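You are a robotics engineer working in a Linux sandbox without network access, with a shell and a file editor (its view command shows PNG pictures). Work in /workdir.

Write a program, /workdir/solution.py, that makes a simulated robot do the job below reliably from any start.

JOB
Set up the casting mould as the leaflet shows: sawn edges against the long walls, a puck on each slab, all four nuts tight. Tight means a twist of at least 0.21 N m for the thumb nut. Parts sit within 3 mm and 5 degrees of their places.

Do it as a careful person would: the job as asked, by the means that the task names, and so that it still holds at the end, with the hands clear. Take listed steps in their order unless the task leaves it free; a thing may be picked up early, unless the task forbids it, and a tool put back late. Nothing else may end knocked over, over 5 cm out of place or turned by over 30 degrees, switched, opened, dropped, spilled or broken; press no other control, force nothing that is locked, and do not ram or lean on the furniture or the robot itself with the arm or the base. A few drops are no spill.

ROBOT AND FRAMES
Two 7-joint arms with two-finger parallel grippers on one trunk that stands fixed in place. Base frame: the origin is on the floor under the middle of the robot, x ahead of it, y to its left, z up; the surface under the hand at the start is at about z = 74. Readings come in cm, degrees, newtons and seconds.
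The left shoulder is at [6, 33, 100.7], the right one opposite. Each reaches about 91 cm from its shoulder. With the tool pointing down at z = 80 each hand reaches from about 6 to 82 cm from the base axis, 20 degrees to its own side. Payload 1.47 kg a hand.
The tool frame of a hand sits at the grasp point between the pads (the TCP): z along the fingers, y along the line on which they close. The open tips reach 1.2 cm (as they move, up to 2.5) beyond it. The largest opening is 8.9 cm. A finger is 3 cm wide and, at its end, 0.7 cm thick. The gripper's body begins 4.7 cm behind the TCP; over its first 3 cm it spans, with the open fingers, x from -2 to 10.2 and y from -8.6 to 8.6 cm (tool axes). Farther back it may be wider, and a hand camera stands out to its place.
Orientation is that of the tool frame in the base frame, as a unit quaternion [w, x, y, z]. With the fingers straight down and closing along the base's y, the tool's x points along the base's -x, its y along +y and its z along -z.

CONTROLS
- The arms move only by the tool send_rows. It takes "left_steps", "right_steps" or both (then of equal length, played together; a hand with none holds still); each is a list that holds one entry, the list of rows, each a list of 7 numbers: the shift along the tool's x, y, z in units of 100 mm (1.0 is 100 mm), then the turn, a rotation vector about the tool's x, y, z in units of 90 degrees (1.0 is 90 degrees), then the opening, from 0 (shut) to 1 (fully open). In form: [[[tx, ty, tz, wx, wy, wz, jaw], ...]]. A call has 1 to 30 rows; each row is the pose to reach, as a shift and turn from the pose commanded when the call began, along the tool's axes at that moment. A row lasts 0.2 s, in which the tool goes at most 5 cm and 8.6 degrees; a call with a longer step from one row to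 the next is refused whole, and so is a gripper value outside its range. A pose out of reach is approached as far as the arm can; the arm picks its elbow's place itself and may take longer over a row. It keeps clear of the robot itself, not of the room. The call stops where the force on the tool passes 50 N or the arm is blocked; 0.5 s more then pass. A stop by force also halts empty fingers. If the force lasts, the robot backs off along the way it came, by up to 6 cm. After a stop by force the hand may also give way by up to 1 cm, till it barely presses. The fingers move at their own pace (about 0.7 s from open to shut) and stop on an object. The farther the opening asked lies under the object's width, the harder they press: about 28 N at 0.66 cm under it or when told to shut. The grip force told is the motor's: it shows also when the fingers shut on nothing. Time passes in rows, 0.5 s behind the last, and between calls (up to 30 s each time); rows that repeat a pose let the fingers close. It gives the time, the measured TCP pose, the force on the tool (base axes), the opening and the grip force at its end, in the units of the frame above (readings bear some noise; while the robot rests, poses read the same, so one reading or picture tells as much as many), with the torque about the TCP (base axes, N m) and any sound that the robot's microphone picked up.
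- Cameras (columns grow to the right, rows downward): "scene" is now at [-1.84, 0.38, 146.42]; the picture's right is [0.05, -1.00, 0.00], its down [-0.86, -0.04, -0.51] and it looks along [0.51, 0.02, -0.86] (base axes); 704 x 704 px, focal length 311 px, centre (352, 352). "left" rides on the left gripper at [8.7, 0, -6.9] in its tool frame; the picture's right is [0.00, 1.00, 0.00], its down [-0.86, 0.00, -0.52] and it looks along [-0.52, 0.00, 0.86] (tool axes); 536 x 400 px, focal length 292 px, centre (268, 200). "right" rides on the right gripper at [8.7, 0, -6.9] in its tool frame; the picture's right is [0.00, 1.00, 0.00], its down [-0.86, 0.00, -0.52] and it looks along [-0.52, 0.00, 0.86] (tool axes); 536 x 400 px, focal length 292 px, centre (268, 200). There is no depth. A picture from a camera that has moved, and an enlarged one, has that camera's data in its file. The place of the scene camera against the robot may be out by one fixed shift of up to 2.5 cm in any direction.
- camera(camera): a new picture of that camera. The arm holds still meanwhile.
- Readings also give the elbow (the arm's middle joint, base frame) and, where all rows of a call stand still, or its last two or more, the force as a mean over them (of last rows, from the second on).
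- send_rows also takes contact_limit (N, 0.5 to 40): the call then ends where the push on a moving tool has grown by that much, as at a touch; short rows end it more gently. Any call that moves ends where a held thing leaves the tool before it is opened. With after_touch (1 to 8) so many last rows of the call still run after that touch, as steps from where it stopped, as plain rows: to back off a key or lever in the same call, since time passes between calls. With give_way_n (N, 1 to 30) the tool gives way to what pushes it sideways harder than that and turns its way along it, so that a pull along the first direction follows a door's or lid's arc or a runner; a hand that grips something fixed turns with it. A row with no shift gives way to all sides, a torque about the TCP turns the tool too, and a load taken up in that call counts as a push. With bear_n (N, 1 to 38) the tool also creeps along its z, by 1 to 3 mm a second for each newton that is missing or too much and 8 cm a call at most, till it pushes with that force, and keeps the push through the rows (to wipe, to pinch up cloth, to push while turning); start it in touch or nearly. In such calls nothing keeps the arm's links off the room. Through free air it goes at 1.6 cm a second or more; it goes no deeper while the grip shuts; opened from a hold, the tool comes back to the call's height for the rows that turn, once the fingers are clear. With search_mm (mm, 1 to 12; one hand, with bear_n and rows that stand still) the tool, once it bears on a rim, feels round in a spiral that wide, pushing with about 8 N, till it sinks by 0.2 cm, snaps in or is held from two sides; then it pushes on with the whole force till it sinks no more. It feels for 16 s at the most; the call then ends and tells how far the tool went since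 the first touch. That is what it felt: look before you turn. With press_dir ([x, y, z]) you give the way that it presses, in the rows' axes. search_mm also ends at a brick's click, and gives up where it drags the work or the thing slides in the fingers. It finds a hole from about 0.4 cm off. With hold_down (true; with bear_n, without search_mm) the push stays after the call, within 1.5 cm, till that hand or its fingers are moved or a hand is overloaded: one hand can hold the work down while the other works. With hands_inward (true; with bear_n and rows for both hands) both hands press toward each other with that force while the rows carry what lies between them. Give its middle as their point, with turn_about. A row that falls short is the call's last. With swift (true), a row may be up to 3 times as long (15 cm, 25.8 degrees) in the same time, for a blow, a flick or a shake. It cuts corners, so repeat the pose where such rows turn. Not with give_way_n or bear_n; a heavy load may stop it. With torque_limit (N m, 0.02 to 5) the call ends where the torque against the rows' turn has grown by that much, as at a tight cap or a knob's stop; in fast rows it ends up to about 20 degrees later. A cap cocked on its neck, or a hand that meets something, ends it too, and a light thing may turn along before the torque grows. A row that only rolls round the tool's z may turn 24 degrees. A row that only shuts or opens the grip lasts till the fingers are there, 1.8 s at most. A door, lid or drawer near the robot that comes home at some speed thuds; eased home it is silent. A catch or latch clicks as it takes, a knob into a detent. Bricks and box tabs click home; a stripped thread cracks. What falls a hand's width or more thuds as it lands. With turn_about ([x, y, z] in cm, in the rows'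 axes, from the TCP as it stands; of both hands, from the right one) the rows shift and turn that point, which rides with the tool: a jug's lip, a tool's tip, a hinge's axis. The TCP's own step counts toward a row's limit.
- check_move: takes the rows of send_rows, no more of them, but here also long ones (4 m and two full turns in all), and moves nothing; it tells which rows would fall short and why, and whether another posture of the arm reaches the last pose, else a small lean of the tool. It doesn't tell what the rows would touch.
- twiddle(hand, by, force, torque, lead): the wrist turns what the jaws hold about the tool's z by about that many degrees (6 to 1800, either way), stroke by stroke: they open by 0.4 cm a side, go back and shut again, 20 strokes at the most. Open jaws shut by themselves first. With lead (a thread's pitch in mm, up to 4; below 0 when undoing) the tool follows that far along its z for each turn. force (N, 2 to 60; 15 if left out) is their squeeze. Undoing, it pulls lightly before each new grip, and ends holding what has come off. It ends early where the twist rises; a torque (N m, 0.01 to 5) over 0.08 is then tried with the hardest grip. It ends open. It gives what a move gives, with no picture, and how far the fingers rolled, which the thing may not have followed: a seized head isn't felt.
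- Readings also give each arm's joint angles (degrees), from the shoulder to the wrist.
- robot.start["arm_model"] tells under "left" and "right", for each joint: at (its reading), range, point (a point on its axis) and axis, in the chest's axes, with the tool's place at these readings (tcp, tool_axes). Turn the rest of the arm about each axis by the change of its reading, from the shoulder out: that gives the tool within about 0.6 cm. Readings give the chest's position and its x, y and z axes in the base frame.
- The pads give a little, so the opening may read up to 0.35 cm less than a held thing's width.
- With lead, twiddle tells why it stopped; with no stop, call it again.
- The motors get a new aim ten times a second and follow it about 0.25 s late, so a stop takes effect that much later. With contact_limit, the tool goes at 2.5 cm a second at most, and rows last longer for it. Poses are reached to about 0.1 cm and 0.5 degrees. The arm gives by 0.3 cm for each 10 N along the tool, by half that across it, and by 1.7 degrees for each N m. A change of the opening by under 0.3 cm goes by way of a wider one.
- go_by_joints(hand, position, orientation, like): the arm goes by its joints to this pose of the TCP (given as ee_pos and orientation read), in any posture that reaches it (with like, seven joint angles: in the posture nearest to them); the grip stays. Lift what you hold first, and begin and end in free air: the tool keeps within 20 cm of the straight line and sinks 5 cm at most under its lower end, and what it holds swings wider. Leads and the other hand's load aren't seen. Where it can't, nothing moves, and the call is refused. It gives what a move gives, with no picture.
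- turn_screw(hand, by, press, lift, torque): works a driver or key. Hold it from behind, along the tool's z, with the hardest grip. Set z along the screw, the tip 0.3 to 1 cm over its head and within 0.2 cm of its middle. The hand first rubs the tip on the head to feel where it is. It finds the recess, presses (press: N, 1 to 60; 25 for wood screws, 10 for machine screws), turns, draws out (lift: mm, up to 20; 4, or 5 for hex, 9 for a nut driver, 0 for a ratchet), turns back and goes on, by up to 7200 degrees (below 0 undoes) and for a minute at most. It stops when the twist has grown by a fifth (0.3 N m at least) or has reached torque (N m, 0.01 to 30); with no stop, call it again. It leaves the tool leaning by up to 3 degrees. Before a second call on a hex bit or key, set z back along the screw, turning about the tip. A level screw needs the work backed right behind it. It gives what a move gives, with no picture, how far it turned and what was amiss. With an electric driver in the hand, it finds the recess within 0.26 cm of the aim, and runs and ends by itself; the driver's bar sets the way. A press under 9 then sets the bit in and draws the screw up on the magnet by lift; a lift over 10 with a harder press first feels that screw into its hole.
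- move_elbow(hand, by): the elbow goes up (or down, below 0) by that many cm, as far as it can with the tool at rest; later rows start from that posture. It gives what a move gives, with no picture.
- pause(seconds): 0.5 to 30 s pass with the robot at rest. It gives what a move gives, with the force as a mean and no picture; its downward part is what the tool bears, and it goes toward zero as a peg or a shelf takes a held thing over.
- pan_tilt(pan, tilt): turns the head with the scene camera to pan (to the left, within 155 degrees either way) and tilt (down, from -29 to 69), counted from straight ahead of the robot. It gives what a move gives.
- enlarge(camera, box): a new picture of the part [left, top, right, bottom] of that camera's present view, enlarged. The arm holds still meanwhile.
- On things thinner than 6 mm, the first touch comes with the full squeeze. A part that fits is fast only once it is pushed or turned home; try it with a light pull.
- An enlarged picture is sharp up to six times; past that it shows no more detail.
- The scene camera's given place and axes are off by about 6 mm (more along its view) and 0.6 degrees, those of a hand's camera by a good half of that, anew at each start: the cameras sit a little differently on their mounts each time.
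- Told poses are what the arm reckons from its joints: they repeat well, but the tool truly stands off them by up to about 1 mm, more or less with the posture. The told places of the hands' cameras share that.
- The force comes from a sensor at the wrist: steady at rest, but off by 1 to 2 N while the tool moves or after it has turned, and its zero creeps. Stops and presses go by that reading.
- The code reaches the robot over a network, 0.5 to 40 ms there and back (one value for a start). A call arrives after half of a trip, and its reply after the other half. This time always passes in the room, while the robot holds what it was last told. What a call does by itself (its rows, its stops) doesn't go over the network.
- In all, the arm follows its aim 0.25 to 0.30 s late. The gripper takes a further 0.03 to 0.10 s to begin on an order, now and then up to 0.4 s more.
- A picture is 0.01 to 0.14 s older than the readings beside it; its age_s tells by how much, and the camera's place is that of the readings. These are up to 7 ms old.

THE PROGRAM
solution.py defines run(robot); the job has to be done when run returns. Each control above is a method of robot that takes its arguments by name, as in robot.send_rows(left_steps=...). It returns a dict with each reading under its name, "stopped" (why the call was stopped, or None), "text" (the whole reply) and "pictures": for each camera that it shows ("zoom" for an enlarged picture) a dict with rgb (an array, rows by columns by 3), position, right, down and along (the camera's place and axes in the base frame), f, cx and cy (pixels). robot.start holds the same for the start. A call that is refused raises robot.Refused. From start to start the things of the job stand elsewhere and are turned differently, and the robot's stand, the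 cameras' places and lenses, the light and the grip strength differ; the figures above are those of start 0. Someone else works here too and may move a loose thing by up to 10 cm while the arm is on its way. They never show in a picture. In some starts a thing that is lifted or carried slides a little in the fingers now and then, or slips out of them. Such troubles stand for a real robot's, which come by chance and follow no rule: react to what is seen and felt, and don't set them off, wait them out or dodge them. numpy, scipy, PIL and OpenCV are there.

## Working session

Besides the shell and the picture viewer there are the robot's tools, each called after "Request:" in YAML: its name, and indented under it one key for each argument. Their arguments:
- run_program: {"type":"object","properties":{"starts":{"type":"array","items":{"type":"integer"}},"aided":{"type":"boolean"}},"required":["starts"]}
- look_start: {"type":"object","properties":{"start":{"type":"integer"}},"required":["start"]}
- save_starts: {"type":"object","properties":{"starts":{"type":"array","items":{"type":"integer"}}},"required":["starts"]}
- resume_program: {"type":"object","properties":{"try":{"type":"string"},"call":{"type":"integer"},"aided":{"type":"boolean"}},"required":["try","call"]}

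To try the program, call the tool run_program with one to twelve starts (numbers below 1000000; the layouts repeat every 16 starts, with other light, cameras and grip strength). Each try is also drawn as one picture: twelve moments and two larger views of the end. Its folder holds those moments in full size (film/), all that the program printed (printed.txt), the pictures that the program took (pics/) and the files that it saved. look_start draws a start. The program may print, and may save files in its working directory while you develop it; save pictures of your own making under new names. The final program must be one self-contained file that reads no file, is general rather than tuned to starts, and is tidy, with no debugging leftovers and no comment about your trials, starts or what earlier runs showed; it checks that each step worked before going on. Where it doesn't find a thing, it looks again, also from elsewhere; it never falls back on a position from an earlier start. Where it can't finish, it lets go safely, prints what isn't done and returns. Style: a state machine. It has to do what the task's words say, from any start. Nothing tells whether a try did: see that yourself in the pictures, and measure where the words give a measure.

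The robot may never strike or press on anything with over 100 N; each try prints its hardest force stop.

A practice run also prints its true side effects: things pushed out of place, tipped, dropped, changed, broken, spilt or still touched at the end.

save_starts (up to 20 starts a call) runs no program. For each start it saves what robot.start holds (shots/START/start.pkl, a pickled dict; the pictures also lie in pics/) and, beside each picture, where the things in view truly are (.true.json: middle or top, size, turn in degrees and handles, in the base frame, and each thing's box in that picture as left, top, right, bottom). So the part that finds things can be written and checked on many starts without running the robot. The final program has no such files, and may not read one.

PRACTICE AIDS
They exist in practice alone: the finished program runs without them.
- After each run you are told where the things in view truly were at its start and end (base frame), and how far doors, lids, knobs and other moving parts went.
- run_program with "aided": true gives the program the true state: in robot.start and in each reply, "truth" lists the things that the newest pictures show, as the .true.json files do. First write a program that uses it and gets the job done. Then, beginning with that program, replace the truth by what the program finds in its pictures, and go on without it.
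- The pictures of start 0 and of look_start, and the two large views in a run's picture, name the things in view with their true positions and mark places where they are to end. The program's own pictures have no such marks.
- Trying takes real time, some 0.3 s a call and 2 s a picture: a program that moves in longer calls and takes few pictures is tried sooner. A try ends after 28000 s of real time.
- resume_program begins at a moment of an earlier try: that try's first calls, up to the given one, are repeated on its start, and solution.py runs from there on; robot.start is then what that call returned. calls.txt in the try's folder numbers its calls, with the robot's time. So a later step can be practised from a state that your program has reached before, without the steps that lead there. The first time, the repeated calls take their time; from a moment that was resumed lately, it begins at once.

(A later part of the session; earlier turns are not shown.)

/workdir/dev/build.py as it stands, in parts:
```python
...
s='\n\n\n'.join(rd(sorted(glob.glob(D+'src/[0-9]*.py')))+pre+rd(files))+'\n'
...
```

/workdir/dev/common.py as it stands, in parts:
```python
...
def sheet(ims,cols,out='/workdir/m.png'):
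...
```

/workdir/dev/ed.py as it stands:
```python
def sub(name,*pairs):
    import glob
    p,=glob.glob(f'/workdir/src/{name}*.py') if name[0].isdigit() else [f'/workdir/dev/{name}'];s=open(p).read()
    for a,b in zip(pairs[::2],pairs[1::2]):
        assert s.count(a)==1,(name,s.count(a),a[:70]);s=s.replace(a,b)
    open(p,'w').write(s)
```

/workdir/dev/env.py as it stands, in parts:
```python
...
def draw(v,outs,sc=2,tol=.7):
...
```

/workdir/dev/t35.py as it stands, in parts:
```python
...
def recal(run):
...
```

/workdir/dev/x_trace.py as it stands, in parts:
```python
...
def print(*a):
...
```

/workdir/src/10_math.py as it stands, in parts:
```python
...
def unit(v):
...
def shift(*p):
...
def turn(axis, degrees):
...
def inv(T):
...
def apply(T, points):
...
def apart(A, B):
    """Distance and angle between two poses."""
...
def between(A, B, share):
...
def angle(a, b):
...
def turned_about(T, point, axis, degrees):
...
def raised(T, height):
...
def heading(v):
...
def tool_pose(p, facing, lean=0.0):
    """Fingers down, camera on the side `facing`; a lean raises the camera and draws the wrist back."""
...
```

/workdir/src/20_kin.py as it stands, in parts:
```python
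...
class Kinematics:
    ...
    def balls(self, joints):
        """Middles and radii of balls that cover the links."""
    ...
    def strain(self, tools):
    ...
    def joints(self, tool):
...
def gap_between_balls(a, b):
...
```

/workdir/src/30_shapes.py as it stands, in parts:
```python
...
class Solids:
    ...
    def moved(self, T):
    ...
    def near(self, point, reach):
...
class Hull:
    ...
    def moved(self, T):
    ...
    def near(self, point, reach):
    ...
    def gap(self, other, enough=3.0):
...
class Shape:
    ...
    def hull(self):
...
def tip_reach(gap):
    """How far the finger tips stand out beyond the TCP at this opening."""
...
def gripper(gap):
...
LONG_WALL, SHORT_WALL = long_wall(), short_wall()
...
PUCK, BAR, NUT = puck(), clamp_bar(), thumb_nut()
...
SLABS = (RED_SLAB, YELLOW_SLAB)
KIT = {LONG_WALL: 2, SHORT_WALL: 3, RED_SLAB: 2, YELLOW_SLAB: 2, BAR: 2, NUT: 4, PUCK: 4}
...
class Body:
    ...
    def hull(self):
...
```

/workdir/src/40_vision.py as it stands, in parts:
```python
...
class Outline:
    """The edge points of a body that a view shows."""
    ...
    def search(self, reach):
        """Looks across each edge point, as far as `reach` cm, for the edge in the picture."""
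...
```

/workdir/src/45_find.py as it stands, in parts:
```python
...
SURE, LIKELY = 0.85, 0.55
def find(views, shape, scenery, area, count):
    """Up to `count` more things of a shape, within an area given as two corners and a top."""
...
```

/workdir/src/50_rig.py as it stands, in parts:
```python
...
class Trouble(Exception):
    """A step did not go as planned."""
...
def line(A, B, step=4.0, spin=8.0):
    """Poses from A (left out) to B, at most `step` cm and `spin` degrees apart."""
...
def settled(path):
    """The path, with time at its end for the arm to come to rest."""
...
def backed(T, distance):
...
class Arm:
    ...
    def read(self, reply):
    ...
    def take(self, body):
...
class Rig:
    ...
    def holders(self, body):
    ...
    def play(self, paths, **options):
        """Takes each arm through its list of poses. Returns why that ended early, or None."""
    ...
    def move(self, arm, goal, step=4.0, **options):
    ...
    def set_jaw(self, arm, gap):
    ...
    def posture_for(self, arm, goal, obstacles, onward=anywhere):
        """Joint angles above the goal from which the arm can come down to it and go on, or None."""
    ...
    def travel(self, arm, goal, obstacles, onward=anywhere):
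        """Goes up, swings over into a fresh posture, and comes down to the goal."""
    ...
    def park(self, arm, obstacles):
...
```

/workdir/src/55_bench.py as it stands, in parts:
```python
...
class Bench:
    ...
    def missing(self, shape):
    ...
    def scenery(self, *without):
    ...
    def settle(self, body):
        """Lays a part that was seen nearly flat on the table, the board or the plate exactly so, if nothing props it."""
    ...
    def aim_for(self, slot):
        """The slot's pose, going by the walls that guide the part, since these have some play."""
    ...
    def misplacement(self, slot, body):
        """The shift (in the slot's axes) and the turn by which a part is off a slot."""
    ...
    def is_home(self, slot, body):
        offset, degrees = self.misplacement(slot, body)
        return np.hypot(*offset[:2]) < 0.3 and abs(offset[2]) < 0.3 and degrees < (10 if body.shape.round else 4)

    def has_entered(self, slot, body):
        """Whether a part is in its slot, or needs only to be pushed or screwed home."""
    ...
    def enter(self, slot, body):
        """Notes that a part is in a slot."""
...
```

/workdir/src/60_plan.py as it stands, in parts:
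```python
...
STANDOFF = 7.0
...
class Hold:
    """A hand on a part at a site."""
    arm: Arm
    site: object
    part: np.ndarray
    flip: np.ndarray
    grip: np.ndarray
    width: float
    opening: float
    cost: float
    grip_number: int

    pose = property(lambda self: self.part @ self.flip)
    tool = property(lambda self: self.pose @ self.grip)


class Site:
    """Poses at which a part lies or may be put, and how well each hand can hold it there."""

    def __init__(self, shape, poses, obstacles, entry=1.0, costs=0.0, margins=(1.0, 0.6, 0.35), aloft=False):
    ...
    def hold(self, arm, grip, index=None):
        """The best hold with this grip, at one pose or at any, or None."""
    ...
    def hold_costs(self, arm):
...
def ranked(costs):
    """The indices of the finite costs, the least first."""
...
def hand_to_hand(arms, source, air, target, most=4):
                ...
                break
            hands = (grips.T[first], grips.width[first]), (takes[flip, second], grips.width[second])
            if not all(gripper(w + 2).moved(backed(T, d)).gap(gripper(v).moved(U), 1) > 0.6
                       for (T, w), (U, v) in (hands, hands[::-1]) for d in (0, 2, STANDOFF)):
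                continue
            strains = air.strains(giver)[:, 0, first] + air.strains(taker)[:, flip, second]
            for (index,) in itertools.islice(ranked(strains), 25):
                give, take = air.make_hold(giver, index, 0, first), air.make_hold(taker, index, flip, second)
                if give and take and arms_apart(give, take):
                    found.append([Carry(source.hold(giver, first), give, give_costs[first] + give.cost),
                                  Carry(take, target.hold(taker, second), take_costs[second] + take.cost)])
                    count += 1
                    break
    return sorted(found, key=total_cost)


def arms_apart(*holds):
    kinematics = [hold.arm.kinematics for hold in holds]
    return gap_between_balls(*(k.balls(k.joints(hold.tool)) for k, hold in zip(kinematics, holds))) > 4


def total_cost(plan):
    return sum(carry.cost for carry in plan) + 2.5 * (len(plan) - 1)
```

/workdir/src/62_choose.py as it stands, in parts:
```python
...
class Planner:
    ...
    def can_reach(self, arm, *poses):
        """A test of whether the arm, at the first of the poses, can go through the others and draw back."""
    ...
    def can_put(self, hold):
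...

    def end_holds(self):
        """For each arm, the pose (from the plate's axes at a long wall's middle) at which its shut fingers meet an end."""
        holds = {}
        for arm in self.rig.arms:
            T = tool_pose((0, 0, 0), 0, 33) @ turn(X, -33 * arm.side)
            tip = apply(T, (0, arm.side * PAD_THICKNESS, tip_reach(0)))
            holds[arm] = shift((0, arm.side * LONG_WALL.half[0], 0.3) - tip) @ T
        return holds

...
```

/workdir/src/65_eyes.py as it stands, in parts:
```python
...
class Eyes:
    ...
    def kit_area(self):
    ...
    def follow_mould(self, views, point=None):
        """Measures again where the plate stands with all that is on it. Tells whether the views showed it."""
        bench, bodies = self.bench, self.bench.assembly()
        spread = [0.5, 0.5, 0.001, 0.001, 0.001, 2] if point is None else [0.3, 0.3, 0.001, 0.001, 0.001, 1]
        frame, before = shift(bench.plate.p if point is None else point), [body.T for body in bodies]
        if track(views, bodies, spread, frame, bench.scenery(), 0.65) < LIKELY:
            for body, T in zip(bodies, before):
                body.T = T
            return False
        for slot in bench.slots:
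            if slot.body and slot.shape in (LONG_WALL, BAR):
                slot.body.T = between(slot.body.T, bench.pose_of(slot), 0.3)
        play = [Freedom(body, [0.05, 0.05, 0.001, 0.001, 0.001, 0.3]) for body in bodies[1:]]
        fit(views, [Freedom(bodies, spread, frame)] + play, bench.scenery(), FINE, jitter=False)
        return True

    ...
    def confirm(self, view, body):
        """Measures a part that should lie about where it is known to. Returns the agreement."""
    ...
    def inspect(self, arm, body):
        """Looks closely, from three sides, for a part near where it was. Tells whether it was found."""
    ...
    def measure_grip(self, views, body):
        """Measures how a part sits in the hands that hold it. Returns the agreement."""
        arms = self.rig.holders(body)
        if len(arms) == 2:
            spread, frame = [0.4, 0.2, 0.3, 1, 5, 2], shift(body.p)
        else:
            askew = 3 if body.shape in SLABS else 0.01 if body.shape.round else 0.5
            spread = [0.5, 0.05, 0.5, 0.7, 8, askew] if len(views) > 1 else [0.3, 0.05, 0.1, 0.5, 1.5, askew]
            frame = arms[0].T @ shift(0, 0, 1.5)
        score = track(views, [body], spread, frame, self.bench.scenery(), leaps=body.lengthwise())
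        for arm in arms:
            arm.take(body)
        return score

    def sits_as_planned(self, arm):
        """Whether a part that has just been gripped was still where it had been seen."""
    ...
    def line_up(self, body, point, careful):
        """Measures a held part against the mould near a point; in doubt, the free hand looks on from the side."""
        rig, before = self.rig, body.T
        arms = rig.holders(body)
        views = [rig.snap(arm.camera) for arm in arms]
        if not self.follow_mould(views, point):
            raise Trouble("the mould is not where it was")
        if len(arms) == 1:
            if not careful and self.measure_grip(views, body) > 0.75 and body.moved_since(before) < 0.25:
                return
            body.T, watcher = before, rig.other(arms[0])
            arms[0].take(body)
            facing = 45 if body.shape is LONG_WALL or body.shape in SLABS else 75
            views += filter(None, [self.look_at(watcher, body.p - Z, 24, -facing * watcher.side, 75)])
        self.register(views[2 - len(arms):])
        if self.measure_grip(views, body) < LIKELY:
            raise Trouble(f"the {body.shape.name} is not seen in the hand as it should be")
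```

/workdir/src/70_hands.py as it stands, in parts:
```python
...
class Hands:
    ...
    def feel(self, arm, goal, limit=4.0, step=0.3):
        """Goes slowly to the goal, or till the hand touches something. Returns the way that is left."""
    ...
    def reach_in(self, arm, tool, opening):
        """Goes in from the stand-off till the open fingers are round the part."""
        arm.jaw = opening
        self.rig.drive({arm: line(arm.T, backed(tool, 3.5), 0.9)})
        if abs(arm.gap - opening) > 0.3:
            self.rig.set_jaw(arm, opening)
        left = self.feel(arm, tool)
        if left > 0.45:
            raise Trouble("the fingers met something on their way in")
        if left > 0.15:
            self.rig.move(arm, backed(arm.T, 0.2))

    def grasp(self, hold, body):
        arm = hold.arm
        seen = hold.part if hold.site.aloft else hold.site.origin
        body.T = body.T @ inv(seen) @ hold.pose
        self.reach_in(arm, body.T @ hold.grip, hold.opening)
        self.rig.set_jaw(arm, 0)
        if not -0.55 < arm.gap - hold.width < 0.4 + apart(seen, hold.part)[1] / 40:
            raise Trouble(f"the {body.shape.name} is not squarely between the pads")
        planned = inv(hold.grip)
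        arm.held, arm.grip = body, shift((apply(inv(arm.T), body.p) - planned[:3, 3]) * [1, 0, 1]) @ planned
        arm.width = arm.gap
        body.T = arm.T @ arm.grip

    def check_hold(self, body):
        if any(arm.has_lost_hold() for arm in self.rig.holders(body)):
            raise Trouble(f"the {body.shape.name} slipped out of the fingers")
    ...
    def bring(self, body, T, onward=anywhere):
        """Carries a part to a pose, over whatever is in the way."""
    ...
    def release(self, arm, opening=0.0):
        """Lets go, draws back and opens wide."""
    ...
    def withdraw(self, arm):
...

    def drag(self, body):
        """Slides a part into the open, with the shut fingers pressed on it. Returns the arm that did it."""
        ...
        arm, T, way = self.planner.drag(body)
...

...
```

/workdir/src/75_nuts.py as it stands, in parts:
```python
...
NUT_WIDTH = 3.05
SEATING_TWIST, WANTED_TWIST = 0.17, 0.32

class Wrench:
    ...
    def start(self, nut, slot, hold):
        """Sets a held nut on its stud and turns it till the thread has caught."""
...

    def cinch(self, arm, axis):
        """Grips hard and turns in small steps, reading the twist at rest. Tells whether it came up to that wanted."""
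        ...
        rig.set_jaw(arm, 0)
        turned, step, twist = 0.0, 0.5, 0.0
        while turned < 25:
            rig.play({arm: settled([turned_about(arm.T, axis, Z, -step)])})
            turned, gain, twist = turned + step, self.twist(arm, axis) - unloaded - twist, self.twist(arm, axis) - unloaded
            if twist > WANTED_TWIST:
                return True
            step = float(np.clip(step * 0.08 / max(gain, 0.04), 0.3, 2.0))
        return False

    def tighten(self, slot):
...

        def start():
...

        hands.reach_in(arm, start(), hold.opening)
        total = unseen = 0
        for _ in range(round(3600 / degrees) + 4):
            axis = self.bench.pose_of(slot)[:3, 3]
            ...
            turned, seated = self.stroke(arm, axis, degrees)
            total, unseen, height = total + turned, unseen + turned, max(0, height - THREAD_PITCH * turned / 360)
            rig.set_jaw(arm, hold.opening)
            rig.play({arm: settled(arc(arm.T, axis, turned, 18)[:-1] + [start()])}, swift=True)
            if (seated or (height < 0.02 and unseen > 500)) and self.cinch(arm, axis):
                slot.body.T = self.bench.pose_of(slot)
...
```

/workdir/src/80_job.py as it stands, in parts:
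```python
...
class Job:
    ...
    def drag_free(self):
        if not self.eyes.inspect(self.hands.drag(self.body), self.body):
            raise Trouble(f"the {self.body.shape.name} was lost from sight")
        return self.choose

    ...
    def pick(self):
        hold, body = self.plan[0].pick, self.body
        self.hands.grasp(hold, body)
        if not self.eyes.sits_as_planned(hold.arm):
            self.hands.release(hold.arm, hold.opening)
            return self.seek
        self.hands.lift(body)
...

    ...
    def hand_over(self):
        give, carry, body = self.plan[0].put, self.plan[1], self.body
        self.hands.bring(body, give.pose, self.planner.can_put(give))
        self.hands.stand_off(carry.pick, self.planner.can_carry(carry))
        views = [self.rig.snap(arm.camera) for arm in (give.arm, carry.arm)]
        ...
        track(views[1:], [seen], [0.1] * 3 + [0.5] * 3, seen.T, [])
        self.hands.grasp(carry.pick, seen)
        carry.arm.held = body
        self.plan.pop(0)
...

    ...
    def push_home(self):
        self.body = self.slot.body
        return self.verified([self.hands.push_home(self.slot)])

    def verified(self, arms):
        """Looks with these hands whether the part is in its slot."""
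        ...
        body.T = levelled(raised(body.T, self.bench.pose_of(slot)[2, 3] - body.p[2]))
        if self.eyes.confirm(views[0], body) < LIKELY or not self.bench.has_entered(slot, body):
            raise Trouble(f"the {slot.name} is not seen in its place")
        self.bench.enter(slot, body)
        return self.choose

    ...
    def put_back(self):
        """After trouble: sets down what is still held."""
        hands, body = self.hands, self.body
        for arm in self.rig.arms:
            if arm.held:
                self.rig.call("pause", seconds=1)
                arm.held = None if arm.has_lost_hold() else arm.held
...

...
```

```bash
cd /workdir/dev && cat > p1.py <<'E'
from ed import sub
import re
def cut(name,a,b,new=''):
    import glob
    p,=glob.glob(f'/workdir/src/{name}*.py');s=open(p).read();i=s.index(a);k=s.index(b,i) if b else len(s)
    open(p,'w').write(s[:i]+new+s[k:])
cut('62','    def drag(self, body):','    def end_holds','''    def press(self, body, way):
        """An arm and a pose of its shut fingers on top of a part from which they can slide it that way, or None."""
        arms, obstacles, hand = self.rig.arms, self.bench.obstacles(body), gripper(0)
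        around, top = obstacles.near(body.p, 30), body.p + Z / np.max(np.abs(body.T[2, :3]) / body.shape.half)
        tips, poses, costs = list(itertools.product((1.3, -1.3), (0.6, -0.6), [tip_reach(0)])), [], []
        for facing, lean, tilt in itertools.product(range(0, 360, 30), (0, 15, 30, 45), range(-30, 31, 10)):
            T = tool_pose((0, 0, 0), facing, lean) @ turn(X, tilt)
            corners = apply(T, tips)
            poses.append(shift(top - 0.4 * unit(way) - corners[corners[:, 2] < corners[:, 2].min() + 0.05].mean(0)) @ T)
            costs.append((lean / 30) ** 2 + (tilt / 20) ** 2)
        poses = np.array(poses)
        strains = [np.maximum(arm.kinematics.strain(poses), arm.kinematics.strain(shift(way) @ poses))
                   + [apart(arm.T, T)[0] / 40 + apart(arm.T, T)[1] / 180 for T in poses] for arm in arms]
        for k, index in ranked(np.array(strains) + costs):
            path = raised(poses[index], 2.5), poses[index], shift(way) @ poses[index], shift(way + 2.5 * Z) @ poses[index]
            if (all(hand.moved(T).gap(around) > 0.3 for T in (*path, between(*path[1:3], 0.5)))
                    and self.rig.posture_for(arms[k], path[0], obstacles, self.can_reach(arms[k], *path)) is not None):
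                return arms[k], path
        return None

    def drag_free(self, body):
        """An arm and the way of its fingers that slides a part to where it can be gripped."""
        around, ways = self.bench.obstacles(body).near(body.p, body.shape.half[0] + 30), []
        for direction, distance in itertools.product(range(0, 360, 30), (2.5, 4.5, 7)):
            way = apply(turn(Z, direction), distance * X)
            if all(body.hull().moved(shift(s * way + 0.3 * Z)).gap(around) > 0.1 for s in (0.25, 0.5, 0.75, 1)):
                site = Site(body.shape, shift(0.8 * way) @ body.T, around)
                ways.append((min(site.hold_costs(arm).min() for arm in self.rig.arms) + 0.1 * distance, way))
        for cost, way in sorted(ways, key=lambda pair: pair[0]):
            press = np.isfinite(cost) and self.press(body, way)
            if press:
                return press
        raise Trouble(f"there is no way to take hold of the {body.shape.name}")

    def drag_home(self, slot):
        """An arm and the way of its fingers that slides a slab against its wall."""
        home = self.bench.aim_for(slot) @ shift(0, -0.22, 0)
        press = self.press(slot.body, (home[:3, 3] - slot.body.p) * [1, 1, 0])
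        if not press:
            raise Trouble(f"no hand can push the {slot.name} home")
        return press

''')
cut('70','    def drag(self, body):',None,'''    def drag(self, body, arm, path):
        """Slides a part along under the shut fingers; the path leads down onto it, along and up."""
        rig, obstacles = self.rig, self.bench.obstacles()
        way = path[2][:3, 3] - path[1][:3, 3]
        rig.park(rig.other(arm), obstacles)
        rig.set_jaw(arm, 0)
        rig.travel(arm, path[0], obstacles, self.planner.can_reach(arm, *path))
        if self.feel(arm, raised(path[1], 0.5)) < 0.3 and self.feel(arm, raised(path[1], -0.4), 3, 0.1) > 0.1:
            rig.play({arm: [arm.T] * 2 + settled(line(arm.T, shift(way) @ arm.T, 0.25))},
                     bear_n=4, press_dir=(-arm.T[2, :3]).tolist(), contact_limit=18)
            body.T = shift((arm.T[:3, 3] - path[1][:3, 3]) * [1, 1, 0]) @ body.T
        rig.move(arm, shift(Z - 0.15 * unit(way)) @ arm.T, 0.3)
        self.withdraw(arm)
''')
sub('70','''        """Goes in from the stand-off till the open fingers are round the part."""''',
'''        """Goes in from the stand-off. Tells whether the open fingers got round the part."""''',
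'''        if left > 0.45:
            raise Trouble("the fingers met something on their way in")
        if left > 0.15:
            self.rig.move(arm, backed(arm.T, 0.2))

    def grasp(self, hold, body):
''','''        if left > 0.15:
            self.rig.move(arm, backed(arm.T, 0.2))
        return left < 0.45

    def grasp(self, hold, body):
        """Tells whether the part came squarely between the pads."""
''','''        self.reach_in(arm, body.T @ hold.grip, hold.opening)
''','''        if not self.reach_in(arm, body.T @ hold.grip, hold.opening):
            return False
''','''            raise Trouble(f"the {body.shape.name} is not squarely between the pads")
''','''            return False
''','''        body.T = arm.T @ arm.grip

    def check_hold''','''        body.T = arm.T @ arm.grip
        return True

    def check_hold''',
'''        arms = self.rig.holders(body)
        if len(arms) == 1 and gripper(arms[0].gap).moved(T @ inv(arms[0].grip)).gap(self.bench.obstacles(body)) < -0.1:
''','''        arm, *others = self.rig.holders(body)
        if not others and gripper(arm.gap).moved(raised(T, 0.2) @ inv(arm.grip)).gap(self.bench.obstacles(body)) < -0.1:
''')
sub('65','''            arms[0].take(body)
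            facing''','''            arms[0].take(body)
            if body.shape is PUCK:
                return
            facing''',
'''"""Measures a held part against the mould near a point; in doubt, the free hand looks on from the side."""''',
'''"""Measures a held part against the mould near a point.

        In doubt the free hand looks on from the side, except at a puck, which is as dark as the pads.
        """''')
sub('60','''if give and take and arms_apart(give, take):''','''if give and take and leaves_room(giver, giver.kinematics.joints(give.tool), take):''')
cut('60','def arms_apart','def total_cost','''def leaves_room(arm, joints, hold):
    """Whether an arm in this posture lets the other one come to its hold."""
    links, other = arm.kinematics.balls(joints), hold.arm.kinematics
    return all(gap_between_balls(links, other.balls(other.joints(backed(hold.tool, d)))) > 4 for d in (0, STANDOFF))


''')
sub('80','''        if not self.eyes.inspect(self.hands.drag(self.body), self.body):
''','''        arm, path = self.planner.drag_free(self.body)
        self.hands.drag(self.body, arm, path)
        if not self.eyes.inspect(arm, self.body):
''','''        self.hands.grasp(hold, body)
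        if not self.eyes.sits_as_planned(hold.arm):
            self.hands.release(hold.arm, hold.opening)
''','''        if not (self.hands.grasp(hold, body) and self.eyes.sits_as_planned(hold.arm)):
            self.hands.release(hold.arm, hold.opening)
            hold.distrust()
''','''        self.hands.bring(body, give.pose, self.planner.can_put(give))
''','''        can_put = self.planner.can_put(give)
        self.hands.bring(body, give.pose, lambda joints: can_put(joints) and leaves_room(give.arm, joints, carry.pick))
''','''        self.hands.grasp(carry.pick, seen)
''','''        if not self.hands.grasp(carry.pick, seen):
            raise Trouble(f"the {carry.arm.name} hand did not get the {body.shape.name}")
''','''        return self.verified([self.hands.push_home(self.slot)])
''','''        arm, path = self.planner.drag_home(self.slot)
        self.hands.drag(self.body, arm, path)
        return self.verified([arm])
''','''        if self.eyes.confirm(views[0], body) < LIKELY or not self.bench.has_entered(slot, body):
            raise Trouble(f"the {slot.name} is not seen in its place")
        self.bench.enter(slot, body)
''','''        score = self.eyes.confirm(views[0], body)
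        if score > LIKELY and self.bench.has_entered(slot, body):
            self.bench.enter(slot, body)
        elif score < LIKELY or slot.shape is not PUCK:
            raise Trouble(f"the {slot.name} is not seen in its place")
''','''        hands, body = self.hands, self.body
        for arm''','''        hands, body = self.hands, self.body
        for carry in self.plan or ():
            carry.pick.distrust()
        for arm''')
sub('60','''    tool = property(lambda self: self.pose @ self.grip)
''','''    tool = property(lambda self: self.pose @ self.grip)

    def distrust(self):
        """Makes this grip a little less likely to be chosen again."""
        self.site.grips.cost[self.grip_number] += 0.4
''')
sub('75','''        hands.reach_in(arm, start(), hold.opening)
''','''        if not hands.reach_in(arm, start(), hold.opening):
            raise Trouble(f"the fingers don't get round the {slot.name}")
''','''        total = unseen = 0
''','''        unseen = 0
''','''total, unseen, height = total + turned, unseen + turned, max(''','''unseen, height = unseen + turned, max(''',
'''        turned, step, twist = 0.0, 0.5, 0.0
        while turned < 25:
            rig.play({arm: settled([turned_about(arm.T, axis, Z, -step)])})
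            turned, gain, twist = turned + step, self.twist(arm, axis) - unloaded - twist, self.twist(arm, axis) - unloaded
            if twist > WANTED_TWIST:
                return True
            step = float(np.clip(step * 0.08 / max(gain, 0.04), 0.3, 2.0))
        return False
''','''        turned = twist = 0.0
        while turned < 42 and twist < WANTED_TWIST:
            step = float(np.interp(twist, (0.1, WANTED_TWIST), (3, 1.2)))
            rig.play({arm: settled([turned_about(arm.T, axis, Z, -step)])})
            turned, twist = turned + step, self.twist(arm, axis) - unloaded
        rig.set_jaw(arm, opening)
        return twist >= WANTED_TWIST
''','def cinch(self, arm, axis):','def cinch(self, arm, axis, opening):','self.cinch(arm, axis):','self.cinch(arm, axis, hold.opening):','0.17, 0.32','0.17, 0.34')
sub('55','''        return np.hypot(*offset[:2]) < 0.3 and abs(offset[2]) < 0.3 and degrees < (10 if body.shape.round else 4)
''','''        snug = offset[1] < 0.2 or body.shape not in SLABS
        return snug and np.hypot(*offset[:2]) < 0.3 and abs(offset[2]) < 0.3 and degrees < (10 if body.shape.round else 4)
''')
E
python3 p1.py && cat >> ed.py <<'E'
def cut(name,a,b,new=''):
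    import glob
    p,=glob.glob(f'/workdir/src/{name}*.py');s=open(p).read();i=s.index(a);k=s.index(b,i) if b else len(s)
    open(p,'w').write(s[:i]+new+s[k:])
E
cd .. && python3 dev/build.py && cat dev/t19.py dev/t35.py dev/fits.py && cat src/45_find.py
```

```text
2845 lines
exec(open('env.py').read())
from multiprocessing import Pool
R=pickle.load(open('found.pkl','rb'))
class FakeRobot: start=pickle.load(open('../shots/0/start.pkl','rb'))
def setup(k):
    B=[Body(BYNAME[n],T) for n,T in R[k+16]];b=Bench();b.plate,b.board,b.parts=B[0],B[1],B[2:];b.leaflet=Body(LEAFLET,shift(b.plate.p[0]+14.6,b.plate.p[1],74))
    for x in b.parts: b.settle(x)
    rig=Rig(FakeRobot)
    for a in rig.arms: a.T=a.rest;a.joints=a.kinematics.joints(a.rest)
    return rig,b,Planner(rig,b)
def desc(c):
    f=lambda h:f"{'A' if h.site.aloft else ''}{heading(h.tool[:3,0]):.0f}/{angle(h.tool[:3,2],-Z):.0f}"
    return f"{c.arm.name[0]}:{f(c.pick)}>{f(c.put)} s{c.pick.grip[0,3]:.0f} ${c.cost:.1f}"
def one(k):
    rig,b,P=setup(k);out=[];t0=time.time()
    for i,slot in enumerate(b.slots):
        if not b.loose_parts(slot.shape): body=Body(slot.shape,b.plate.T@slot.T);b.parts.append(body);slot.body=body;continue
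        for step in range(4):
            t=time.time()
            try: body,plan,target=P.plan(slot)
            except Trouble as e: out.append(f'[{i} FAIL]');body=b.loose_parts(slot.shape)[0];break
            if not plan:
                try: a,T,way=P.drag(body);body.T=shift(way)@body.T;out.append(f'[{i} drag {way}]');continue
                except Trouble: out.append(f'[{i} FAIL]');break
            if plan[-1].put.site.origin is None or len(plan)>1 or plan[0].cost>3.5 or len(sys.argv)==2: out.append(f'[{i} '+' + '.join(map(desc,plan))+f' {time.time()-t:.0f}s]')
            if plan[-1].put.site is target: break
            U=plan[-1].put.part;body.T=body.shape.resting(levelled(U),Body(body.shape,U).bottom())
        body.T=b.plate.T@slot.T;slot.body=body
    print(k,f'{time.time()-t0:.0f}s',*out,flush=True)
if __name__=='__main__': Pool(2).map(one,[int(a) for a in sys.argv[1:]] or range(16),1)
exec(open('/workdir/dev/st.py').read())
from multiprocessing import Pool
C={0:(51,-3),1:(76,7),3:(76,7),8:(76,7),2:(71,7),4:(71,7),5:(71,-3),7:(71,-3),6:(76,2),9:(76,-3),15:(76,-3),10:(71,-8),11:(71,2),12:(66,-8),13:(66,12),14:(66,-3)}
def recal(run):
    r=records(run,'fits')[0];n0=r['views'][0];V=get_views(run,range(n0,r['views'][-1]+2));LZ=V.pop();PV=[v for v in V if v.n in r['views'][1:]]
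    j=job_at(run,state='survey');j.eyes.zoom_on=lambda *a:LZ;j.eyes.surveys=1
    j.eyes.first_calibration(V[:3],PV,[v for v in V[3:] if v not in PV]);return j,V,{v.camera.name:v.camera for v in V}
def one(run):
    j,V,cams=recal(run);k=int(run.split('start')[1])%16;P=shift(*C[k],77.1)
    out=f"{run} {cams['left'].mount.round(2)} {cams['right'].mount.round(2)} {cams['scene'].mount[6:].round(2)} {to_vector(inv(P)@j.bench.plate.T).round(2)}\n  "
    for r in [r for r in records(run,'fits') if r['bodies'][0][0]=='base plate'][1:13]:
        W=get_views(run,r['views']);B=mk(r['bodies']);S=B+mk(r['scenery'])
        for v in W: v.camera=cams[v.camera.name]
        play=[Freedom(b,[.05,.05,.001,.001,.001,.3]) for b in B[1:]];M=P@inv(B[0].T)
        for b in B: b.T=M@b.T
        fit(W,[Freedom(B,[.3,.3,.001,.001,.001,1])]+play,S,FINE,jitter=False)
        out+=' %.0f,%.0f,%.0f(%.0f)'%(*(100*to_vector(inv(P)@B[0].T)[[0,1,5]]),100*agreement(W,B,S)[0])
    print(out,flush=True)
if __name__=='__main__': Pool(2).map(one,sys.argv[1:])
# fits.py RUN view[,view..] : draws the recorded fits
_k=__name__;__name__="__main__";exec(open("/workdir/dev/env.py").read());__name__=_k
BYNAME.update({'table':TABLE,'leaflet':LEAFLET})
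def records(run,name):
    f=open(glob.glob(f'/workdir/runs/{run}/{name}.pkl')[0],'rb');R=[]
    while True:
        try: R.append(pickle.load(f))
        except Exception: return R
def get_views(run,ns):
    D=records(run,'views');cams={n:Camera(n) for n in ('left','right','scene')};V=[]
    for n in ns:
        d=D[n];T=d['told'];c=cams[d['cam']];c.mount[:len(d["mount"])]=d["mount"];c.balance[:]=d['balance']
        v=View(dict(rgb=cv2.imdecode(d['png'],1)[...,::-1].copy(),position=T[:3,3],right=T[:3,0],down=T[:3,1],along=T[:3,2],f=d['f'],cx=d['centre'][0]+.5,cy=d['centre'][1]+.5),c,Solids(arrays=d['blockers']));v.tools=d['tools'];v.n=n;V.append(v)
    return V
mk=lambda L:[Body(BYNAME[n],T) for n,T in L]
if __name__=='__main__':
    ims=[];a=sys.argv[1:];sc=float(os.environ.get('S',1.3))
    for run,ns in zip(a[::2],a[1::2]):
        F=records(run,'fits')
        for v in get_views(run,[int(x) for x in ns.split(',')]):
            outs=[];R=[r for r in F if v.n in r['views']]
            for r in R[-2:]:
                if 'own' in r: v.own[:]=r['own'][r['views'].index(v.n)]
                B=mk(r['bodies']);S=B+mk(r['scenery'])
                outs+=[Outline(v,b,S).search(.08) for b in B]
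            im=draw(v,[] if os.environ.get('RAW') else outs,sc*400/v.size[1]);cv2.putText(im,f'{run} {v.n}',(3,14),0,.5,(255,255,0));ims.append(im)
    sheet(ims,min(len(ims),int(os.environ.get('C',2))))

# ---------------------------------------------------------------------------
# Finding things in pictures
# ---------------------------------------------------------------------------

def stencil(half_x, half_y, yaw, cell, reach):
    """A turned rectangle on a grid whose rows run along x."""
    n = int(np.ceil(reach / cell))
    x, y = np.mgrid[-n:n + 1, -n:n + 1] * cell
    c, s = np.cos(np.radians(yaw)), np.sin(np.radians(yaw))
    inside = np.minimum(half_x - np.abs(c * x + s * y), half_y - np.abs(c * y - s * x))
    return np.clip(inside / cell + 0.5, 0, 1).astype(np.float32)


def lattice(*axes):
    return np.stack(np.meshgrid(*axes, indexing="ij"), -1)


def spot_plate(views):
    """The pose at which a pale rectangle of the plate's size stands out most, and by how much."""
    cell = 0.5
    grid = lattice(np.arange(25, 105, cell), np.arange(-50, 50, cell), [PLATE_TOP])[:, :, 0]
    paleness, count = np.zeros((2, *grid.shape[:2]), np.float32)
    for view in views:
        pixels = view.project(grid)
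        seen, level = view.open_at(pixels), View.sample(view.rgb.min(-1), pixels)
        if seen.any():
            paleness += seen * np.minimum(level / np.percentile(level[seen], 98), 1) ** 2
            count += seen
    paleness, known = paleness / np.maximum(count, 1), np.float32(count > 0)
    best = (-1, None)
    for yaw in range(-45, 46, 3):
        core, inner, outer = (stencil(PLATE[0] / 2 + m, PLATE[1] / 2 + m, yaw, cell, 21) for m in (-0.3, 0.3, 2.0))
        mean, square, around = (cv2.filter2D(paleness ** k, -1, area)
                                / np.maximum(cv2.filter2D(known, -1, area), least * area.sum())
                                for k, area, least in ((1, core, 0.7), (2, core, 0.7), (1, outer - inner, 0.1)))
        score = mean - around - np.sqrt(np.maximum(square - mean ** 2, 0))
        at = np.unravel_index(score.argmax(), score.shape)
        if score[at] > best[0]:
            best = (score[at], shift(grid[at]) @ turn(Z, yaw))
    return best


def balance_colours(views, plate):
    """Takes out each camera's colour cast, going by the white plate."""
    x, y, z = PLATE[0] / 2, PLATE[1] / 2, PLATE[2]
    top = lattice(np.arange(1 - x, x - 0.9, 0.5), np.arange(1 - y, y - 0.9, 0.5), [0]).reshape(-1, 3)
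    front = lattice([-x], np.arange(1 - y, y - 0.9, 0.25), [-z / 2]).reshape(-1, 3)
    points = apply(plate.T, np.vstack([top, front]))
    for camera in {view.camera for view in views}:
        samples = np.vstack([View.sample(v.rgb, v.project(points))[v.shows(points, plate.solids())]
                             for v in views if v.camera is camera])
        samples = samples[(samples.max(1) < 240) & (samples.min(1) > 40)]
        if len(samples) > 20:
            camera.balance = np.median(samples[:, 1:2] / samples, 0).astype(np.float32)
    for view in views:
        view.masks.clear()


def calibrate(views, plate, bodies=(), stages=FINE):
    """Fits the plate, the bodies and the cameras' mounts; a hand's camera also sees its open fingers."""
    own_fingers, close_ups = Body(finger_outline(FULL_GAP), shift(1000 * Z)), []
    cameras = list(dict.fromkeys(view.camera for view in views))
    for camera in cameras:
        for view in [v.twin() for v in views if v.camera is camera and camera.name != "scene"][:2]:
            view.told, view.blockers = own_fingers.T @ HAND_CAMERA, Solids()
            view.own, view.jitter = np.zeros(6), np.full(6, 0.01)
            close_ups.append(view)
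            if not camera.mount.any():
                fit([view], [], [], ((0.6, True), (0.3, True), (0.1, True)), [own_fingers], mounts=[camera])
    freedoms = [Freedom(plate, [1, 1, 0.01, 0.01, 0.01, 3])] + [loose(b, 0.3) for b in bodies]
    fit(views + close_ups, freedoms, [plate, *bodies], stages, [own_fingers], stages is FINE, cameras)


def align_head(view, seen_at, plate, board):
    """Shifts the head's camera so that the plate, which it saw at `seen_at`, comes to where the hands saw it."""
    head, tries = view.camera, []
    for slip in np.arange(-2.0, 2.1, 0.67):
        head.mount[:] = np.r_[(plate.p - seen_at + slip * X) @ view.told[:3, :3], np.zeros(6)]
        outlines = fit([view], [], [plate], ((0.5, False), (0.3, False)) + FINE, [plate, board], False, [head])
        tries.append((sum(o.matched(0.06) for o in outlines), head.mount.copy()))
    head.mount[:] = max(tries, key=lambda pair: pair[0])[1]


def silhouettes(view, bodies):
    """An image that holds, for each pixel, the number of the last of the bodies to cover it (0: none)."""
    image, eye = np.zeros(view.size[::-1], np.float32), inv(view.T)
    for number, body in enumerate(bodies, 1):
        corners = apply(body.T, body.shape.corners[:8] if body.shape is BASE_PLATE else body.shape.corners)
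        if apply(eye, corners)[:, 2].min() > 0.5:
            outline = cv2.convexHull(view.project(corners).round().astype(np.int32))
            cv2.fillConvexPoly(image, outline, number)
            cv2.polylines(image, [outline], True, number, 3)
    return image


def evidence(view, shape, scenery):
    """Two images: where the view shows the shape's colour, and how much each pixel tells."""
    known = sorted((b for b in scenery if b.shape.colour), key=lambda b: (b.shape is not BASE_PLATE, b.p[2]))
    cover, shown = silhouettes(view, known), view.mask(shape.colour).copy()
    weight = np.ones_like(shown)
    for number, body in enumerate(known, 1):
        here = cover == number
        if shape is NUT and body.shape is RED_SLAB:
            shown[here] = view.mask("scarlet")[here]
        elif body.shape.colour == shape.colour or (shape is BAR and body.shape is BASE_PLATE):
            weight[here] = 0
        elif body.shape is not BASE_PLATE:
            weight[here] = np.maximum(shown[here], 0.3)
    return np.dstack([shown * weight, weight])


def likely_places(views, shape, scenery, area, count):
    """Poses (the long axis along x) at which the views agree on something of the shape's colour and size."""
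    cell = 0.4
    (x0, y0), (x1, y1), top = area
    grid = lattice(np.arange(x0, x1, cell), np.arange(y0, y1, cell), np.arange(TABLE_TOP + 0.5, top, 0.6))
    votes = np.zeros(grid.shape[:3] + (2,), np.float32)
    for view in views:
        pixels = view.project(grid)
        votes += View.sample(evidence(view, shape, scenery), pixels) * view.open_at(pixels)[..., None]
    filled = ramp(votes[..., 0] / (votes[..., 1] + 0.5), 0.4, 0.85)
    candidates, solids = filled > 0, Solids.joined([b.solids() for b in scenery])
    clearance = np.concatenate([solids.distance(some) for some in np.array_split(grid[candidates], 20)])
    filled[candidates] *= (clearance > 0.3) & (clearance < 2 * shape.half[1:].max() + 0.8)
    plan = filled if shape.round else filled.max(2)
    half_x, half_y = shape.half[0], np.mean(shape.half[1:]) if shape is SHORT_WALL else 0.9 * shape.half[1]
    yaws = [0] if shape.round else np.arange(0, 180, 40 / half_x)
    scores = []
    for yaw in yaws:
        inner, outer = (stencil(half_x + m, half_y + m, yaw, cell, half_x + 2) for m in (-0.15, 0.9))
        kernel = inner / inner.sum() - (0.8 if shape.round else 0.4) * (outer - inner) / np.sum(outer - inner)
        scores.append(np.atleast_3d(cv2.filter2D(plan, -1, kernel, borderType=cv2.BORDER_CONSTANT)).max(2))
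    scores, places = np.array(scores), []
    while len(places) < count and scores.max() > 0.12:
        k, i, j = np.unravel_index(scores.argmax(), scores.shape)
        T = shift(*grid[i, j, 0, :2], 0) @ turn(Z, yaws[k])
        x, y, _ = np.moveaxis(apply(inv(T), grid[:, :, 0]), -1, 0)
        inside = (np.abs(x) < half_x + 0.3) & (np.abs(y) < half_y + 0.5)
        scores[:, inside] = 0
        mass = filled[inside] ** 4
        if mass.sum() > 0.01:
            heights = mass @ grid[0, 0, :, 2] / (mass.sum(1) + 1e-6)
            along, weight = x[inside], mass.sum(1)
            level = np.average(heights, weights=weight)
            slope = np.sum(weight * along * (heights - level)) / np.sum(weight * (along ** 2 + 2))
            places.append(raised(T, level) @ turn(Y, 0 if shape.round else -np.degrees(np.arctan(slope))))
    return places


def loose(body, scale=1.0):
    """The freedom of a thing that may lie any way."""
    turns = [30, 30, 0.01] if body.shape.round else [20, 10, 10]
    return Freedom(body, scale * np.array([1.5, 1.5, 1.5, *turns]), body.T)


def best_views(views, body, scenery, count=5):
    """The views that show the most of a body."""
    others = Solids.joined([b.solids() for b in scenery if b is not body])
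    points = apply(body.T, body.shape.point[::5]) + 0.3 * Z
    worth = [v.shows(points, others).mean() * (v.f / np.linalg.norm(v.T[:3, 3] - body.p)) ** 0.3 for v in views]
    return [views[k] for k in np.argsort(worth)[::-1][:count] if worth[k] > 0.3]


def identify(views, shape, place, scenery):
    """Tries each way in which the shape may lie at a place. Returns the best score and body."""
    scenery = [b for b in scenery if b.solids().distance(place[None, :3, 3])[0] < shape.half[0] + 8]
    views, best = best_views(views, Body(shape, place), scenery), (0.0, None)
    for number, way in enumerate(ways_to_lie(shape) if views else ()):
        if best[0] > SURE and number % (1 if len(shape.flips) == 4 or shape.round else 2) == 0:
            break
        body = Body(shape, place @ way)
        twins = [view.twin() for view in views]
        fit(views, [loose(body)], scenery, ROUGH + FINE[:1], jitter=False)
        fit(twins, [loose(body, 0.3)], scenery, FINE[:2])
        best = max(best, (agreement(twins, [body], scenery)[0], body), key=lambda pair: pair[0])
    return best


SURE, LIKELY = 0.85, 0.55


def find(views, shape, scenery, area, count):
    """Up to `count` more things of a shape, within an area given as two corners and a top."""
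    found = []
    for place in likely_places(views, shape, scenery, area, count + 3):
        if sum(score > SURE - 0.1 for score, _ in found) >= count:
            break
        score, body = identify(views, shape, place, scenery + [b for _, b in found])
        if score > LIKELY and all(body.hull().gap(b.hull()) > -0.48 for b in scenery if b.shape is not KIT_BOARD):
            found = [(s, b) for s, b in found if s >= score or body.hull().gap(b.hull()) > -0.01]
            if all(np.linalg.norm(body.p - b.p) > 0.8 and body.hull().gap(b.hull()) > -0.4 for _, b in found):
                found.append((score, body))
    found.sort(key=lambda pair: -pair[0])
    for score, body in found:
        body.score = score
    return [body for _, body in found[:count]]


def find_leaflet(view, plate, board):
    """The leaflet, from the corners of the largest white patch behind the board, or None."""
    white = np.uint8((view.mask("white") > 0.5) & (silhouettes(view, [board, plate]) == 0))
    for operation, size in ((cv2.MORPH_CLOSE, 3), (cv2.MORPH_OPEN, 5)):
        white = cv2.morphologyEx(white, operation, np.ones((size, size)))
    count, labels, stats, _ = cv2.connectedComponentsWithStats(white)
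    if count < 2:
        return None
    pixels = np.argwhere(labels == 1 + stats[1:, cv2.CC_STAT_AREA].argmax())[:, ::-1]
    corners = pixels[(pixels @ [[-1, 1, 1, -1], [-1, -1, 1, 1]]).argmax(0)]

    def placed(q):
        return shift(q[0], q[1], TABLE_TOP) @ turn(Z, q[2])

    result = least_squares(lambda q: np.ravel(view.project(apply(placed(q), LEAFLET.face)) - corners) * 100 / view.f,
                           [board.p[0] + BOARD[1], board.p[1], 0], loss="soft_l1", f_scale=0.5)
    return Body(LEAFLET, placed(result.x)) if np.median(np.abs(result.fun)) < 2.5 else None
```

```bash
cd /workdir/dev && python3 - <<'E'
from ed import *
sub('55','''        snug = offset[1] < 0.2 or body.shape not in SLABS
        return snug and np''','''        return np''')
sub('80','''        self.hands.drag(self.body, arm, path)
        return self.verified([arm])
''','''        met_wall = self.hands.drag(self.body, arm, path)
        following = self.verified([arm])
        self.slot.done &= met_wall or self.bench.misplacement(self.slot, self.body)[0][1] < 0.12
        return following
''')
sub('70','''"""Slides a part along under the shut fingers; the path leads down onto it, along and up."""''',
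'''"""Slides a part under the shut fingers, on a path that leads down, along and up. Tells whether it met something."""''',
'''        rig.move(arm, shift(Z - 0.15 * unit(way)) @ arm.T, 0.3)
        self.withdraw(arm)
''','''        loaded = arm.force
        rig.move(arm, shift(Z - 0.15 * unit(way)) @ arm.T, 0.3)
        resistance = (arm.force - loaded) @ unit(way)
        self.withdraw(arm)
        return resistance > 3
''')
E
cat > t41.py <<'E'
exec(open('/workdir/dev/t35.py').read().split("if __name__")[0])
ims=[]
for run in sys.argv[1:]:
    j,V,cams=recal(run);b=j.bench;b.parts=[]
    for shape in KIT: b.parts+=find(V,shape,b.scenery(),j.eyes.kit_area(),KIT[shape])
    for x in b.parts: b.settle(x)
    print(run,{s.name:b.missing(s) for s in KIT if b.missing(s)},[(x.p.round(1).tolist(),round(heading(x.T[:3,0])),round(angle(x.T[:3,2],Z)),round(x.score,2)) for x in b.parts if x.shape is SHORT_WALL])
    pickle.dump([(x.shape.name,x.T) for x in b.scenery()],open(f'/workdir/dev/sc_{run}.pkl','wb'))
    for v in [v for v in V if v.camera.name=='right'][:2]:
        im=draw(v,[Outline(v,x,b.scenery()).search(.08) for x in b.parts if x.shape is SHORT_WALL],1.0);cv2.putText(im,f'{run} {v.n}',(3,14),0,.5,(255,255,0));ims.append(im)
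sheet(ims,2)
E
export OMP_NUM_THREADS=1 OPENBLAS_NUM_THREADS=1; python3 t41.py 014_start2 014_start11 014_start12
```

```text
014_start2 {} [([56.2, -35.5, 77.1], 169, 0, np.float64(0.96)), ([73.5, -38.2, 74.5], -1, 90, np.float64(0.93)), ([73.5, -28.8, 77.1], 0, 0, np.float64(0.93))]
014_start11 {} [([73.4, -33.8, 77.1], 0, 0, np.float64(0.94)), ([56.4, -45.5, 74.5], 14, 90, np.float64(0.9)), ([83.1, -37.5, 75.7], 84, 0, np.float64(0.86))]
014_start12 {'short wall': 2, 'red slab': 1, 'clamp bar': 2, 'thumb nut': 2, 'puck': 1} [([68.4, -43.8, 77.1], 0, 0, np.float64(0.83))]
```

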